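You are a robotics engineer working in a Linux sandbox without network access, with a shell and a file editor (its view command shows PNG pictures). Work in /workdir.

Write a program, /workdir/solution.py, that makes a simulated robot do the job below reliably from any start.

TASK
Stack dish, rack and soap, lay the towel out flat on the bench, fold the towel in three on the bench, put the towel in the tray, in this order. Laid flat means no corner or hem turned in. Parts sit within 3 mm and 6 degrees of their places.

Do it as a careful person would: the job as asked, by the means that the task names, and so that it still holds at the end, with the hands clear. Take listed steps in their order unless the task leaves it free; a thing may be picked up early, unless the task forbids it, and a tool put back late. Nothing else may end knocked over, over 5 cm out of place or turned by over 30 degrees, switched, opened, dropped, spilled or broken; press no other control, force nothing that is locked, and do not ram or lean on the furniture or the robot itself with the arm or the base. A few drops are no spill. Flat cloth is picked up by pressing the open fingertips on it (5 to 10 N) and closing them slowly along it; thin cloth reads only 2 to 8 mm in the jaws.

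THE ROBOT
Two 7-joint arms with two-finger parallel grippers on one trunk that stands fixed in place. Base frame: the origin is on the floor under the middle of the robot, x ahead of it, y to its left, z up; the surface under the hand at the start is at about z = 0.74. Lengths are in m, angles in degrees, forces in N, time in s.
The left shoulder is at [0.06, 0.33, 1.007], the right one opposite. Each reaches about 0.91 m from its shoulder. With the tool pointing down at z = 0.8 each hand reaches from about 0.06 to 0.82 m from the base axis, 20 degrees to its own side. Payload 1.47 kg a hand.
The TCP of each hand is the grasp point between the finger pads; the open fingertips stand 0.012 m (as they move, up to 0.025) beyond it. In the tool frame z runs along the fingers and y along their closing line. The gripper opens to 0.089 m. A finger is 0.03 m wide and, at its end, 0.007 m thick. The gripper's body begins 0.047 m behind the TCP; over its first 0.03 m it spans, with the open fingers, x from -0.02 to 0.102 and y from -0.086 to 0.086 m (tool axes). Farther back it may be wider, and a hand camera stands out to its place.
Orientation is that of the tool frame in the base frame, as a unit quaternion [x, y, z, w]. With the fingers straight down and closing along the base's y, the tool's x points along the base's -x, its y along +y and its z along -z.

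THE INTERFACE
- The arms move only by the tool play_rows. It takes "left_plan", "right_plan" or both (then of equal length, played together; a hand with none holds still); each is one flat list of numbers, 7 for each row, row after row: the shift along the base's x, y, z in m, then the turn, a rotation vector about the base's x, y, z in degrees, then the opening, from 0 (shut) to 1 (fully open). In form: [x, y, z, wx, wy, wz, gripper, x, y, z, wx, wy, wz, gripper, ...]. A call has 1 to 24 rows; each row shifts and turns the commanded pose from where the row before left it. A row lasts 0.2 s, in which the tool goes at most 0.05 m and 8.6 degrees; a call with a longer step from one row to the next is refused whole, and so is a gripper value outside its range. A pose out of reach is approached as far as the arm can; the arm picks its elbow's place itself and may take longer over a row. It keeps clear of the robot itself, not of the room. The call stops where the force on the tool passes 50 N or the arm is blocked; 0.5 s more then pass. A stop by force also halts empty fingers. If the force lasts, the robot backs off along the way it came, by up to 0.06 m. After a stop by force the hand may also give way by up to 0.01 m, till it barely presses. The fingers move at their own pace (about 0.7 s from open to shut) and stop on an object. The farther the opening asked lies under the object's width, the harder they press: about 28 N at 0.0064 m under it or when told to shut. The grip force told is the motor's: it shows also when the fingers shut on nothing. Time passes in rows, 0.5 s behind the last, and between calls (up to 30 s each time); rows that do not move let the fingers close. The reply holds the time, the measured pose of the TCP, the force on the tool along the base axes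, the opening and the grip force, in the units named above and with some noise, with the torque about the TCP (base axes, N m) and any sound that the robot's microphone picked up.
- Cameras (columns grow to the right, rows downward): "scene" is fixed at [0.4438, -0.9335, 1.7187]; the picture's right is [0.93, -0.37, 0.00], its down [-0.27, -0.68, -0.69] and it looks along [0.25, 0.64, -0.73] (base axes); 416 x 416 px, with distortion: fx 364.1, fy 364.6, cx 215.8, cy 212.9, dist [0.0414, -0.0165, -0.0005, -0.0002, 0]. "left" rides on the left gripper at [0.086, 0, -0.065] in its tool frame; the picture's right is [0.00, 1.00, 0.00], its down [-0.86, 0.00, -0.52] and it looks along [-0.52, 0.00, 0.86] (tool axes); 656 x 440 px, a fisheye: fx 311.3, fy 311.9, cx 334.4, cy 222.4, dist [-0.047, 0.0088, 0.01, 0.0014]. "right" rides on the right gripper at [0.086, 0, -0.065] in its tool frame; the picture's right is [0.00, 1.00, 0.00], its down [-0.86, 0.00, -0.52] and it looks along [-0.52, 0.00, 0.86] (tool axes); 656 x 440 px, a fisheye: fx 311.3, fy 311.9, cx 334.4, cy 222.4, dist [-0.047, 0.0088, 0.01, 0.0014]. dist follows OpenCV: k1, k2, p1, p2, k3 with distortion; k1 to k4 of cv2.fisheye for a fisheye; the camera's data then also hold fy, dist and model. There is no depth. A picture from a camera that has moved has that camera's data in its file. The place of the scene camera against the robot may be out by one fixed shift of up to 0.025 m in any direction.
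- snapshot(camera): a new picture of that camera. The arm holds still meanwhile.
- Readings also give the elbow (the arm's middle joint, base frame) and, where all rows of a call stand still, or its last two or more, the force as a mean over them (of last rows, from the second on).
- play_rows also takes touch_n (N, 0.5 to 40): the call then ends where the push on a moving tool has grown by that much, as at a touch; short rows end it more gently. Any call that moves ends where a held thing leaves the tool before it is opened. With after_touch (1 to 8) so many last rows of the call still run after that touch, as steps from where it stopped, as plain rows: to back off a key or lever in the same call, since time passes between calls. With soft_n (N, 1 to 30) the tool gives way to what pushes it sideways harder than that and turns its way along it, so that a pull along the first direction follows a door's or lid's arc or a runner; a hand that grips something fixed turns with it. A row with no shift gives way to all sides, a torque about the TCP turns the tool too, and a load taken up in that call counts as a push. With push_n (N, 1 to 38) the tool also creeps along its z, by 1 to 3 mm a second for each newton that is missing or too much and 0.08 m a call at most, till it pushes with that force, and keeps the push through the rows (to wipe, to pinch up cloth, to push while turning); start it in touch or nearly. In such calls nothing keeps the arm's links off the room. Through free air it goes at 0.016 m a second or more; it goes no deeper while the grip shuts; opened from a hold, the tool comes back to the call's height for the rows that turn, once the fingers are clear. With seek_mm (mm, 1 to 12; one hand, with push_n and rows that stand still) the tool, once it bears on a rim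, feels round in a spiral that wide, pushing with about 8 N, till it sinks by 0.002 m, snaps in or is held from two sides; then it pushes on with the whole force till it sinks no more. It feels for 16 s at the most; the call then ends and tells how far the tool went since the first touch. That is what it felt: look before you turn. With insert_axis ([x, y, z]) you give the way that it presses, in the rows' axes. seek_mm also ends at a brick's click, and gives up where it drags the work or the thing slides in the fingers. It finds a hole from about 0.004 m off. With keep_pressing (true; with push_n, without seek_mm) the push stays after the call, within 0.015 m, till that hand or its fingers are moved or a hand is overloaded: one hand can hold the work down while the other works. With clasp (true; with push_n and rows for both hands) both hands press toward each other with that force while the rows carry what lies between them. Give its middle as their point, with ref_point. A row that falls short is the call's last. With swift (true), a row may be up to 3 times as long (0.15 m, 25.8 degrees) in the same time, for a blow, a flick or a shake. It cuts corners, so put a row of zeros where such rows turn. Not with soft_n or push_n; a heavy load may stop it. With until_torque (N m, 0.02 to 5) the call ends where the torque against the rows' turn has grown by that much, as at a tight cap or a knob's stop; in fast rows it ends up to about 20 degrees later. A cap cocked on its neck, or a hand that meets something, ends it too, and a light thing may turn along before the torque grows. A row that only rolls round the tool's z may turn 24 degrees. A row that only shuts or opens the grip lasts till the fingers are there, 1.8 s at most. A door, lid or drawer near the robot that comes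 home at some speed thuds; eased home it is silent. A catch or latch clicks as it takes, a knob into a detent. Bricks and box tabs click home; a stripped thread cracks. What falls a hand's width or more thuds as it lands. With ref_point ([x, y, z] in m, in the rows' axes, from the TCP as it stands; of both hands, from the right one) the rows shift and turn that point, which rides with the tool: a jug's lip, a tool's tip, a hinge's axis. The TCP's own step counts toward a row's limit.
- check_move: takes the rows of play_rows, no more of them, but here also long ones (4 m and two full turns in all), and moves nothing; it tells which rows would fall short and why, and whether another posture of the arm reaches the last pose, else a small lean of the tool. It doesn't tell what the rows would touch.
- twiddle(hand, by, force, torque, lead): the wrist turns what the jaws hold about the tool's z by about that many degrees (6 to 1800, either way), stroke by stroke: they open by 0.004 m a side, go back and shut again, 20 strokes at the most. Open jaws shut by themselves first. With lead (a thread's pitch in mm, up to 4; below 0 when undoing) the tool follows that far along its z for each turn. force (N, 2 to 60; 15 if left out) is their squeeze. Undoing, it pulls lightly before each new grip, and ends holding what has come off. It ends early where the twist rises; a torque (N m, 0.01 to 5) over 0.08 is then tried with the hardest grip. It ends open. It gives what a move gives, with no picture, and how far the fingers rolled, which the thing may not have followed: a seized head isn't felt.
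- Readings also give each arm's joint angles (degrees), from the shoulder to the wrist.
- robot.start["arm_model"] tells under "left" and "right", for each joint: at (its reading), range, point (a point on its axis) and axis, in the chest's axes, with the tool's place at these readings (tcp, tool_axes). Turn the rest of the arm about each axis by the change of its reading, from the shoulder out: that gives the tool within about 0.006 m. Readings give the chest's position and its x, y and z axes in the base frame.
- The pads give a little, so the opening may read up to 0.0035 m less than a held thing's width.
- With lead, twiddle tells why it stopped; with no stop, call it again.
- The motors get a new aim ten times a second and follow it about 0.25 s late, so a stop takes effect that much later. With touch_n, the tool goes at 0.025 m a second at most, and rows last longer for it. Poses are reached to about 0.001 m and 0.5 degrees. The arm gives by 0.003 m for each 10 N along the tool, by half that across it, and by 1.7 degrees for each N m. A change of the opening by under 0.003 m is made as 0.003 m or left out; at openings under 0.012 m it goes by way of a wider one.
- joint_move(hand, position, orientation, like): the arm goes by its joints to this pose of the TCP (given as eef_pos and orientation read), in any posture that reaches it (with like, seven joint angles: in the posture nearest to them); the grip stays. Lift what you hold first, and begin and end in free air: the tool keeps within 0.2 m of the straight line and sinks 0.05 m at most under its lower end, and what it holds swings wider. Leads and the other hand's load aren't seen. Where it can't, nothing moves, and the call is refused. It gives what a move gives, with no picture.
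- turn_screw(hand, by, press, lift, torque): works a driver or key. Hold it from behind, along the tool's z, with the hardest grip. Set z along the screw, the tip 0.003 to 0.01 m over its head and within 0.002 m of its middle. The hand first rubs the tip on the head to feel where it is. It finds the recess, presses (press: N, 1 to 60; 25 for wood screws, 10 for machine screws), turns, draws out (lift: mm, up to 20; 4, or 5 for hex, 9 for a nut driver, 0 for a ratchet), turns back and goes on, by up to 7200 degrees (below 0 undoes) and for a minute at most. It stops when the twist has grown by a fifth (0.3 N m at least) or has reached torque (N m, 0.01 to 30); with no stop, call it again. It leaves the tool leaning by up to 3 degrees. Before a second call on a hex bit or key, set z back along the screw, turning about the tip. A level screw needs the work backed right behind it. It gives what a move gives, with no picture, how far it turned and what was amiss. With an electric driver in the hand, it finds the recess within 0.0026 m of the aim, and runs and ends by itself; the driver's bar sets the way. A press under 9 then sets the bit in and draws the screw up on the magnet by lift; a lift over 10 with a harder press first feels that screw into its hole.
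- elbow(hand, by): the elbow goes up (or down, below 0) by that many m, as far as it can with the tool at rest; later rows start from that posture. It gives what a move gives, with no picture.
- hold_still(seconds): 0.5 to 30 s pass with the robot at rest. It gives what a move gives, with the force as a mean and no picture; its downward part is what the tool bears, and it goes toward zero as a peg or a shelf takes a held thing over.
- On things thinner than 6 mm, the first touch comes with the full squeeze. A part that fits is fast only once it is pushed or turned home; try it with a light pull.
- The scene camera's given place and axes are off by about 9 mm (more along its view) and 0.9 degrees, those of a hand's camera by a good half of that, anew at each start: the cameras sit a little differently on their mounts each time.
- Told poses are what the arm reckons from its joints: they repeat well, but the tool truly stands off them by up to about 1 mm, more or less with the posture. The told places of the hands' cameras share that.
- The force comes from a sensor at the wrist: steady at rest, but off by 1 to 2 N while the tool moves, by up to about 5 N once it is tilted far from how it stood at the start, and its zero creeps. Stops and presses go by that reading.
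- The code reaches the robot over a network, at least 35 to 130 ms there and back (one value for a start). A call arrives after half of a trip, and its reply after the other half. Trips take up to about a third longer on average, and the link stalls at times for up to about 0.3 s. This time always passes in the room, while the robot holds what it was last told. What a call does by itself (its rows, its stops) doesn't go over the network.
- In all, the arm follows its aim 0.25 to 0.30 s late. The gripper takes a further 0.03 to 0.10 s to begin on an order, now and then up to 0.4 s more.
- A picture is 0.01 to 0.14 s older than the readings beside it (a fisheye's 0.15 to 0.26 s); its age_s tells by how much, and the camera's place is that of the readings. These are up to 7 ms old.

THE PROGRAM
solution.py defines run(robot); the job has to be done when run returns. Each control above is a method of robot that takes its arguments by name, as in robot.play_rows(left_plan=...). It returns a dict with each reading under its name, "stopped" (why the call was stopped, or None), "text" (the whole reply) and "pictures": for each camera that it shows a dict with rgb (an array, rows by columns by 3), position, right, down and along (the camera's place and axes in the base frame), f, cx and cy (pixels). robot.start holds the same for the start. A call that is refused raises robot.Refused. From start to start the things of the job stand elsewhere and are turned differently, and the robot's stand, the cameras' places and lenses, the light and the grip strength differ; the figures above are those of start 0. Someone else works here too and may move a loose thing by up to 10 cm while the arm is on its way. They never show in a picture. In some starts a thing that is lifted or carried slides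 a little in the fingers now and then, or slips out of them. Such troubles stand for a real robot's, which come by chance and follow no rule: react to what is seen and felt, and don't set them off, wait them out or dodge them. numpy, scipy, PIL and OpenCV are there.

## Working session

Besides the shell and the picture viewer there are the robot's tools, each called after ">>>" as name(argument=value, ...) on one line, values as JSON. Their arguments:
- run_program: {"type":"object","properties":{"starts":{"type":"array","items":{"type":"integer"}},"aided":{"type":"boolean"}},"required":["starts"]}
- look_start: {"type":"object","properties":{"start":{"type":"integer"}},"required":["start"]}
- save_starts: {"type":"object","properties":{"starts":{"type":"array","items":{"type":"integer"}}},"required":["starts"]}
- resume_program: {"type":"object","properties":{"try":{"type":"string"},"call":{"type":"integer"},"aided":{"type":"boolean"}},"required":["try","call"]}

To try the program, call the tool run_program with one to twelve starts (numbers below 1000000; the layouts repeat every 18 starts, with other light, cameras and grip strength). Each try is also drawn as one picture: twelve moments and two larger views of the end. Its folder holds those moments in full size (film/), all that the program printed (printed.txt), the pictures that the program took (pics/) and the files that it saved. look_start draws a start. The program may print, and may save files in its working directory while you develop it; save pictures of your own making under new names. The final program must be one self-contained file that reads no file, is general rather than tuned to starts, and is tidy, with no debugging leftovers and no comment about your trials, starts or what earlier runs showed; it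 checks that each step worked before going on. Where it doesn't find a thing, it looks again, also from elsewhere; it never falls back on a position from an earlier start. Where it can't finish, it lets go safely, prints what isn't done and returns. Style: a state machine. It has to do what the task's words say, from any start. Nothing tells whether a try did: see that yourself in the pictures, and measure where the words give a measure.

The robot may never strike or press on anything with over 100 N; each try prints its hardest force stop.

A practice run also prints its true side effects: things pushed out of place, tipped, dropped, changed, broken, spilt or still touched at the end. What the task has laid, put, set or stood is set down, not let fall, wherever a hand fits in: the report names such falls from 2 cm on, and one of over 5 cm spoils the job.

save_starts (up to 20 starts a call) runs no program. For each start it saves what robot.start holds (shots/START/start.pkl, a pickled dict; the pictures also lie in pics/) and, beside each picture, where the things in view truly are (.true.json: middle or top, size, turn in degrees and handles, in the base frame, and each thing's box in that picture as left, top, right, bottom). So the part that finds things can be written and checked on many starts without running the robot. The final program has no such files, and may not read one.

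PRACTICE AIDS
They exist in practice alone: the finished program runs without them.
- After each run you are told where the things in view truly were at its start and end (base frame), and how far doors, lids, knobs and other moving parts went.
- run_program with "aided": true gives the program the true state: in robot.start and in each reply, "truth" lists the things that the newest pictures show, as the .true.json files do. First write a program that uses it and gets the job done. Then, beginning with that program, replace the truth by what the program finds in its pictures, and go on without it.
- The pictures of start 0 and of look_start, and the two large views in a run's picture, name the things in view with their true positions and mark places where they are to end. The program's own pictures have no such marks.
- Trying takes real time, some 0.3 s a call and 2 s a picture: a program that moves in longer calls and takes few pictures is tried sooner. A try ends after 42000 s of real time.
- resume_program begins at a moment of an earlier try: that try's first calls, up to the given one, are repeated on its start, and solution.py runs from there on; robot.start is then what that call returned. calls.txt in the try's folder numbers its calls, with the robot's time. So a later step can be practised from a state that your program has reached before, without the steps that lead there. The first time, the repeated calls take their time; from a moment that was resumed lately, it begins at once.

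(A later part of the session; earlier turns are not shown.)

>>> run_program(starts=[0,1,2,4,5,6,7,8,9,10,12,13], aided=true)

```text
start 0: the program ran to its end; ended at 483 s after 218 calls; force stops 0; side effects: none; picture: runs/024_start0/film.png
truly, at the start (base frame, m): white soap dish middle [0.648, 0.344, 0.762], turned 146.0 degrees; slatted soap rack middle [0.499, 0.274, 0.762], turned -81.0 degrees; green soap middle [0.407, 0.263, 0.765], turned -87.0 degrees; towel middle [0.526, 0.056, 0.764], its own corners [[0.499, -0.046, 0.743], [0.585, 0.03, 0.743], [0.617, 0.137, 0.743], [0.449, 0.002, 0.772]], 21% lying open; bench top [0.699, -0.065, 0.74], turned -94.0 degrees; tray inside top [0.519, -0.361, 0.745], turned -104.0 degrees; small black work board middle [0.511, 0.275, 0.746], turned -83.0 degrees; tray middle [0.519, -0.361, 0.754], turned -104.0 degrees
truly, at the end (base frame, m): white soap dish middle [0.648, 0.344, 0.762], turned 146.0 degrees; slatted soap rack middle [0.499, 0.274, 0.762], turned -81.0 degrees; green soap middle [0.407, 0.263, 0.765], turned -87.0 degrees; towel middle [0.557, -0.017, 0.743], its own corners [[0.752, -0.164, 0.747], [0.755, 0.133, 0.749], [0.364, 0.131, 0.744], [0.358, -0.165, 0.743]], 100% lying open; bench top [0.699, -0.065, 0.74], turned -94.0 degrees; tray inside top [0.519, -0.361, 0.745], turned -104.0 degrees; tray middle [0.519, -0.361, 0.754], turned -104.0 degrees; small black work board middle [0.511, 0.275, 0.746], turned -83.0 degrees

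start 1: the program ran to its end; ended at 500 s after 230 calls; force stops 0; side effects: none; picture: runs/024_start1/film.png
truly, at the start (base frame, m): white soap dish middle [0.473, 0.37, 0.763], turned -91.0 degrees; slatted soap rack middle [0.371, 0.372, 0.762], turned -89.0 degrees; green soap middle [0.273, 0.317, 0.765], turned -173.0 degrees; towel middle [0.47, 0.044, 0.764], its own corners [[0.491, -0.057, 0.743], [0.532, 0.046, 0.743], [0.497, 0.182, 0.743], [0.455, -0.027, 0.8]], 22% lying open; bench top [0.637, 0.022, 0.74], turned -87.0 degrees; tray inside top [0.487, -0.32, 0.745], turned -95.0 degrees; small black work board middle [0.383, 0.371, 0.746], turned -91.0 degrees; tray middle [0.487, -0.32, 0.754], turned -95.0 degrees
truly, at the end (base frame, m): white soap dish middle [0.473, 0.37, 0.763], turned -91.0 degrees; slatted soap rack middle [0.371, 0.372, 0.762], turned -89.0 degrees; green soap middle [0.273, 0.317, 0.765], turned -173.0 degrees; towel middle [0.52, 0.024, 0.743], its own corners [[0.711, 0.174, 0.743], [0.724, -0.113, 0.747], [0.327, -0.131, 0.743], [0.319, 0.168, 0.743]], 100% lying open; bench top [0.637, 0.022, 0.74], turned -87.0 degrees; tray inside top [0.487, -0.32, 0.745], turned -95.0 degrees; tray middle [0.487, -0.32, 0.754], turned -95.0 degrees

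start 2: the program ran to its end; ended at 570 s after 244 calls; force stops 0; side effects: none; picture: runs/024_start2/film.png
truly, at the start (base frame, m): white soap dish middle [0.583, 0.5, 0.762], turned -2.0 degrees; slatted soap rack middle [0.602, 0.347, 0.756], turned 103.0 degrees; green soap middle [0.411, 0.318, 0.765], turned 172.0 degrees; towel middle [0.575, 0.139, 0.767], its own corners [[0.577, 0.049, 0.743], [0.642, 0.133, 0.743], [0.635, 0.26, 0.743], [0.564, 0.068, 0.788]], 20% lying open; bench top [0.749, 0.095, 0.74], turned -78.0 degrees; tray inside top [0.637, -0.241, 0.745], turned -76.0 degrees; small black work board middle [0.462, 0.394, 0.746], turned -78.0 degrees; tray middle [0.637, -0.241, 0.754], turned -76.0 degrees
truly, at the end (base frame, m): white soap dish middle [0.583, 0.5, 0.762], turned -2.0 degrees; slatted soap rack middle [0.602, 0.347, 0.756], turned 103.0 degrees; green soap middle [0.411, 0.318, 0.765], turned 172.0 degrees; towel middle [0.599, 0.065, 0.744], its own corners [[0.792, -0.067, 0.756], [0.786, 0.212, 0.749], [0.407, 0.204, 0.743], [0.419, -0.094, 0.743]], 93% lying open; bench top [0.749, 0.095, 0.74], turned -78.0 degrees; tray inside top [0.637, -0.241, 0.745], turned -76.0 degrees; tray middle [0.637, -0.241, 0.754], turned -76.0 degrees

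start 4: the program ran to its end; ended at 595 s after 286 calls; force stops 0; side effects: none; picture: runs/024_start4/film.png
truly, at the start (base frame, m): white soap dish middle [0.567, 0.298, 0.763], turned -174.0 degrees; slatted soap rack middle [0.556, 0.164, 0.756], turned -94.0 degrees; green soap middle [0.344, 0.207, 0.765], turned -88.0 degrees; towel middle [0.455, -0.039, 0.764], its own corners [[0.434, -0.144, 0.743], [0.516, -0.063, 0.743], [0.536, 0.065, 0.743], [0.388, -0.096, 0.771]], 21% lying open; bench top [0.668, -0.126, 0.74], turned -92.0 degrees; tray inside top [0.481, -0.457, 0.745], turned -79.0 degrees; small black work board middle [0.448, 0.218, 0.746], turned -84.0 degrees
truly, at the end (base frame, m): white soap dish middle [0.567, 0.298, 0.763], turned -174.0 degrees; slatted soap rack middle [0.556, 0.164, 0.756], turned -94.0 degrees; green soap middle [0.344, 0.207, 0.765], turned -88.0 degrees; towel middle [0.543, -0.079, 0.744], its own corners [[0.742, -0.205, 0.763], [0.733, 0.067, 0.743], [0.349, 0.064, 0.743], [0.362, -0.235, 0.743]], 93% lying open; bench top [0.668, -0.126, 0.74], turned -92.0 degrees; tray inside top [0.481, -0.457, 0.745], turned -79.0 degrees; tray middle [0.481, -0.457, 0.754], turned -79.0 degrees; small black work board middle [0.448, 0.218, 0.746], turned -84.0 degrees

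start 5: the program ran to its end; ended at 425 s after 198 calls; force stops 0; side effects: none; picture: runs/024_start5/film.png
truly, at the start (base frame, m): white soap dish middle [0.534, 0.354, 0.762], turned 53.0 degrees; slatted soap rack middle [0.386, 0.231, 0.756], turned -101.0 degrees; green soap middle [0.309, 0.297, 0.765], turned -101.0 degrees; towel middle [0.371, -0.081, 0.759], its own corners [[0.384, -0.185, 0.743], [0.444, -0.097, 0.743], [0.434, 0.01, 0.746], [0.219, -0.088, 0.743]], 32% lying open; bench top [0.615, -0.083, 0.74], turned -91.0 degrees; tray inside top [0.415, -0.415, 0.745], turned -87.0 degrees; small black work board middle [0.413, 0.285, 0.746], turned -97.0 degrees; tray middle [0.415, -0.415, 0.754], turned -87.0 degrees
truly, at the end (base frame, m): white soap dish middle [0.534, 0.354, 0.762], turned 53.0 degrees; slatted soap rack middle [0.386, 0.231, 0.756], turned -101.0 degrees; green soap middle [0.309, 0.297, 0.765], turned -101.0 degrees; towel middle [0.562, -0.004, 0.745], its own corners [[0.386, -0.134, 0.743], [0.429, 0.161, 0.743], [0.707, 0.13, 0.75], [0.644, -0.156, 0.751]], 83% lying open; bench top [0.615, -0.083, 0.74], turned -91.0 degrees; tray inside top [0.415, -0.415, 0.745], turned -87.0 degrees; tray middle [0.415, -0.415, 0.754], turned -87.0 degrees
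CRASH Trouble('the towel does not show as a whole')

start 6: the program ran to its end; ended at 153 s after 75 calls; force stops 0; side effects: guest towel is still touched; picture: runs/024_start6/film.png
truly, at the start (base frame, m): white soap dish middle [0.531, 0.143, 0.763], turned -22.0 degrees; slatted soap rack middle [0.422, 0.283, 0.756], turned -79.0 degrees; green soap middle [0.318, 0.286, 0.765], turned 127.0 degrees; towel middle [0.51, -0.123, 0.765], its own corners [[0.484, -0.221, 0.743], [0.57, -0.147, 0.743], [0.599, -0.031, 0.743], [0.438, -0.18, 0.777]], 21% lying open; bench top [0.65, -0.137, 0.74], turned -91.0 degrees; tray inside top [0.452, -0.421, 0.745], turned -95.0 degrees; small black work board middle [0.419, 0.217, 0.746], turned -93.0 degrees; tray middle [0.452, -0.421, 0.754], turned -95.0 degrees
truly, at the end (base frame, m): white soap dish middle [0.531, 0.143, 0.763], turned -22.0 degrees; slatted soap rack middle [0.422, 0.283, 0.756], turned -79.0 degrees; green soap middle [0.318, 0.286, 0.765], turned 127.0 degrees; towel middle [0.347, -0.061, 0.77], its own corners [[0.323, -0.3, 0.763], [0.443, -0.102, 0.743], [0.328, 0.144, 0.828], [0.442, -0.004, 0.782]], 32% lying open; bench top [0.65, -0.137, 0.74], turned -91.0 degrees; tray inside top [0.452, -0.421, 0.745], turned -95.0 degrees; small black work board middle [0.419, 0.217, 0.746], turned -93.0 degrees; tray middle [0.452, -0.421, 0.754], turned -95.0 degrees
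CRASH Refused('it found no way there; nothing moved')

start 7: the program ran to its end; ended at 539 s after 254 calls; force stops 0; side effects: none; picture: runs/024_start7/film.png
truly, at the start (base frame, m): white soap dish middle [0.575, 0.317, 0.763], turned 42.0 degrees; slatted soap rack middle [0.359, 0.312, 0.756], turned 63.0 degrees; green soap middle [0.36, 0.203, 0.765], turned -12.0 degrees; towel middle [0.511, -0.093, 0.765], its own corners [[0.526, -0.189, 0.743], [0.572, -0.091, 0.743], [0.552, 0.028, 0.743], [0.51, -0.167, 0.802]], 21% lying open; bench top [0.657, -0.114, 0.74], turned -93.0 degrees; tray inside top [0.482, -0.408, 0.745], turned -89.0 degrees; small black work board middle [0.46, 0.246, 0.746], turned -83.0 degrees; tray middle [0.482, -0.408, 0.754], turned -89.0 degrees
truly, at the end (base frame, m): white soap dish middle [0.575, 0.317, 0.763], turned 42.0 degrees; slatted soap rack middle [0.359, 0.312, 0.756], turned 63.0 degrees; green soap middle [0.36, 0.203, 0.765], turned -12.0 degrees; towel middle [0.561, -0.066, 0.751], its own corners [[0.435, -0.154, 0.743], [0.371, 0.028, 0.743], [0.726, 0.058, 0.756], [0.735, -0.154, 0.747]], 54% lying open; bench top [0.657, -0.114, 0.74], turned -93.0 degrees; tray inside top [0.482, -0.408, 0.745], turned -89.0 degrees; tray middle [0.482, -0.408, 0.754], turned -89.0 degrees; small black work board middle [0.46, 0.246, 0.746], turned -83.0 degrees

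start 8: the program ran to its end; ended at 440 s after 200 calls; force stops 0; side effects: none; picture: runs/024_start8/film.png
truly, at the start (base frame, m): white soap dish middle [0.494, 0.271, 0.763], turned -79.0 degrees; slatted soap rack middle [0.394, 0.252, 0.762], turned -77.0 degrees; green soap middle [0.303, 0.235, 0.765], turned -83.0 degrees; towel middle [0.407, -0.033, 0.762], its own corners [[0.403, -0.127, 0.743], [0.475, -0.049, 0.744], [0.493, 0.046, 0.743], [0.294, -0.061, 0.743]], 24% lying open; bench top [0.601, -0.115, 0.74], turned -92.0 degrees; tray inside top [0.418, -0.43, 0.745], turned -83.0 degrees; small black work board middle [0.406, 0.254, 0.746], turned -79.0 degrees; tray middle [0.418, -0.43, 0.754], turned -83.0 degrees
truly, at the end (base frame, m): white soap dish middle [0.494, 0.271, 0.763], turned -79.0 degrees; slatted soap rack middle [0.394, 0.252, 0.762], turned -77.0 degrees; green soap middle [0.303, 0.235, 0.765], turned -83.0 degrees; towel middle [0.553, -0.064, 0.743], its own corners [[0.385, -0.212, 0.743], [0.396, 0.086, 0.743], [0.754, 0.078, 0.752], [0.746, -0.212, 0.743]], 95% lying open; bench top [0.601, -0.115, 0.74], turned -92.0 degrees; tray inside top [0.418, -0.43, 0.745], turned -83.0 degrees; tray middle [0.418, -0.43, 0.754], turned -83.0 degrees
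CRASH Trouble('the towel does not show as a whole')

start 9: the program ran to its end; ended at 334 s after 155 calls; force stops 0; side effects: none; picture: runs/024_start9/film.png
truly, at the start (base frame, m): white soap dish middle [0.559, 0.327, 0.763], turned 97.0 degrees; slatted soap rack middle [0.438, 0.323, 0.756], turned 87.0 degrees; green soap middle [0.396, 0.213, 0.765], turned 157.0 degrees; towel middle [0.546, -0.005, 0.766], its own corners [[0.549, -0.098, 0.743], [0.607, -0.011, 0.743], [0.591, 0.107, 0.743], [0.545, -0.061, 0.799]], 19% lying open; bench top [0.686, -0.065, 0.74], turned -86.0 degrees; tray inside top [0.53, -0.371, 0.745], turned -103.0 degrees; small black work board middle [0.444, 0.281, 0.746], turned -86.0 degrees; tray middle [0.53, -0.371, 0.754], turned -103.0 degrees
truly, at the end (base frame, m): white soap dish middle [0.559, 0.327, 0.763], turned 97.0 degrees; slatted soap rack middle [0.438, 0.323, 0.756], turned 87.0 degrees; green soap middle [0.396, 0.213, 0.765], turned 157.0 degrees; towel middle [0.638, 0.033, 0.745], its own corners [[0.767, -0.184, 0.744], [0.644, 0.069, 0.743], [0.575, 0.196, 0.743], [0.411, -0.006, 0.743]], 80% lying open; bench top [0.686, -0.065, 0.74], turned -86.0 degrees; tray inside top [0.53, -0.371, 0.745], turned -103.0 degrees; tray middle [0.53, -0.371, 0.754], turned -103.0 degrees; grey work board middle [0.917, -0.05, 1.452], turned -86.0 degrees
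CRASH Trouble('the towel does not show as a whole')

start 10: the program ran to its end; ended at 481 s after 221 calls; force stops 0; side effects: none; picture: runs/024_start10/film.png
truly, at the start (base frame, m): white soap dish middle [0.57, 0.351, 0.763], turned 54.0 degrees; slatted soap rack middle [0.437, 0.317, 0.762], turned -93.0 degrees; green soap middle [0.344, 0.324, 0.765], turned -99.0 degrees; towel middle [0.488, 0.053, 0.768], its own corners [[0.48, -0.036, 0.743], [0.553, 0.04, 0.744], [0.564, 0.17, 0.743], [0.463, -0.019, 0.793]], 20% lying open; bench top [0.689, -0.054, 0.74], turned -87.0 degrees; tray inside top [0.523, -0.447, 0.745], turned -95.0 degrees; small black work board middle [0.449, 0.316, 0.746], turned -95.0 degrees
truly, at the end (base frame, m): white soap dish middle [0.57, 0.351, 0.763], turned 54.0 degrees; slatted soap rack middle [0.437, 0.317, 0.762], turned -93.0 degrees; green soap middle [0.344, 0.324, 0.765], turned -99.0 degrees; towel middle [0.555, -0.039, 0.745], its own corners [[0.734, -0.199, 0.743], [0.735, 0.099, 0.751], [0.338, 0.093, 0.745], [0.577, -0.052, 0.755]], 82% lying open; bench top [0.689, -0.054, 0.74], turned -87.0 degrees; tray inside top [0.523, -0.447, 0.745], turned -95.0 degrees; tray middle [0.523, -0.447, 0.754], turned -95.0 degrees

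start 12: the program ran to its end; ended at 335 s after 152 calls; force stops 0; side effects: none; picture: runs/024_start12/film.png
truly, at the start (base frame, m): white soap dish middle [0.602, 0.281, 0.762], turned 72.0 degrees; slatted soap rack middle [0.443, 0.323, 0.762], turned -78.0 degrees; green soap middle [0.348, 0.292, 0.765], turned -103.0 degrees; towel middle [0.433, -0.014, 0.766], its own corners [[0.418, -0.109, 0.743], [0.492, -0.032, 0.744], [0.506, 0.105, 0.743], [0.411, -0.082, 0.798]], 20% lying open; bench top [0.638, -0.116, 0.74], turned -96.0 degrees; tray inside top [0.452, -0.358, 0.745], turned -103.0 degrees; small black work board middle [0.451, 0.275, 0.746], turned -99.0 degrees; tray middle [0.452, -0.358, 0.754], turned -103.0 degrees
truly, at the end (base frame, m): white soap dish middle [0.602, 0.281, 0.762], turned 72.0 degrees; slatted soap rack middle [0.443, 0.323, 0.762], turned -78.0 degrees; green soap middle [0.348, 0.292, 0.765], turned -103.0 degrees; towel middle [0.58, 0.021, 0.745], its own corners [[0.693, -0.205, 0.745], [0.607, 0.037, 0.742], [0.509, 0.245, 0.756], [0.351, -0.003, 0.743]], 82% lying open; bench top [0.638, -0.116, 0.74], turned -96.0 degrees; tray inside top [0.452, -0.358, 0.745], turned -103.0 degrees; tray middle [0.452, -0.358, 0.754], turned -103.0 degrees
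CRASH Trouble('the towel does not show as a whole')

start 13: the program ran to its end; ended at 543 s after 271 calls; force stops 0; side effects: none; picture: runs/024_start13/film.png
truly, at the start (base frame, m): white soap dish middle [0.587, 0.408, 0.763], turned 95.0 degrees; slatted soap rack middle [0.459, 0.256, 0.756], turned -82.0 degrees; green soap middle [0.374, 0.354, 0.765], turned 42.0 degrees; towel middle [0.551, 0.037, 0.767], its own corners [[0.547, -0.051, 0.743], [0.617, 0.029, 0.744], [0.614, 0.137, 0.743], [0.525, -0.043, 0.791]], 20% lying open; bench top [0.719, 0.005, 0.74], turned -84.0 degrees; tray inside top [0.596, -0.314, 0.745], turned -89.0 degrees; small black work board middle [0.46, 0.338, 0.746], turned -84.0 degrees
truly, at the end (base frame, m): white soap dish middle [0.587, 0.408, 0.763], turned 95.0 degrees; slatted soap rack middle [0.459, 0.256, 0.756], turned -82.0 degrees; green soap middle [0.374, 0.354, 0.765], turned 42.0 degrees; towel middle [0.588, 0.026, 0.746], its own corners [[0.422, -0.141, 0.743], [0.426, 0.129, 0.743], [0.768, 0.173, 0.757], [0.788, -0.082, 0.743]], 79% lying open; bench top [0.719, 0.005, 0.74], turned -84.0 degrees; tray inside top [0.596, -0.314, 0.745], turned -89.0 degrees; tray middle [0.596, -0.314, 0.754], turned -89.0 degrees; small black work board middle [0.46, 0.338, 0.746], turned -84.0 degrees
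```

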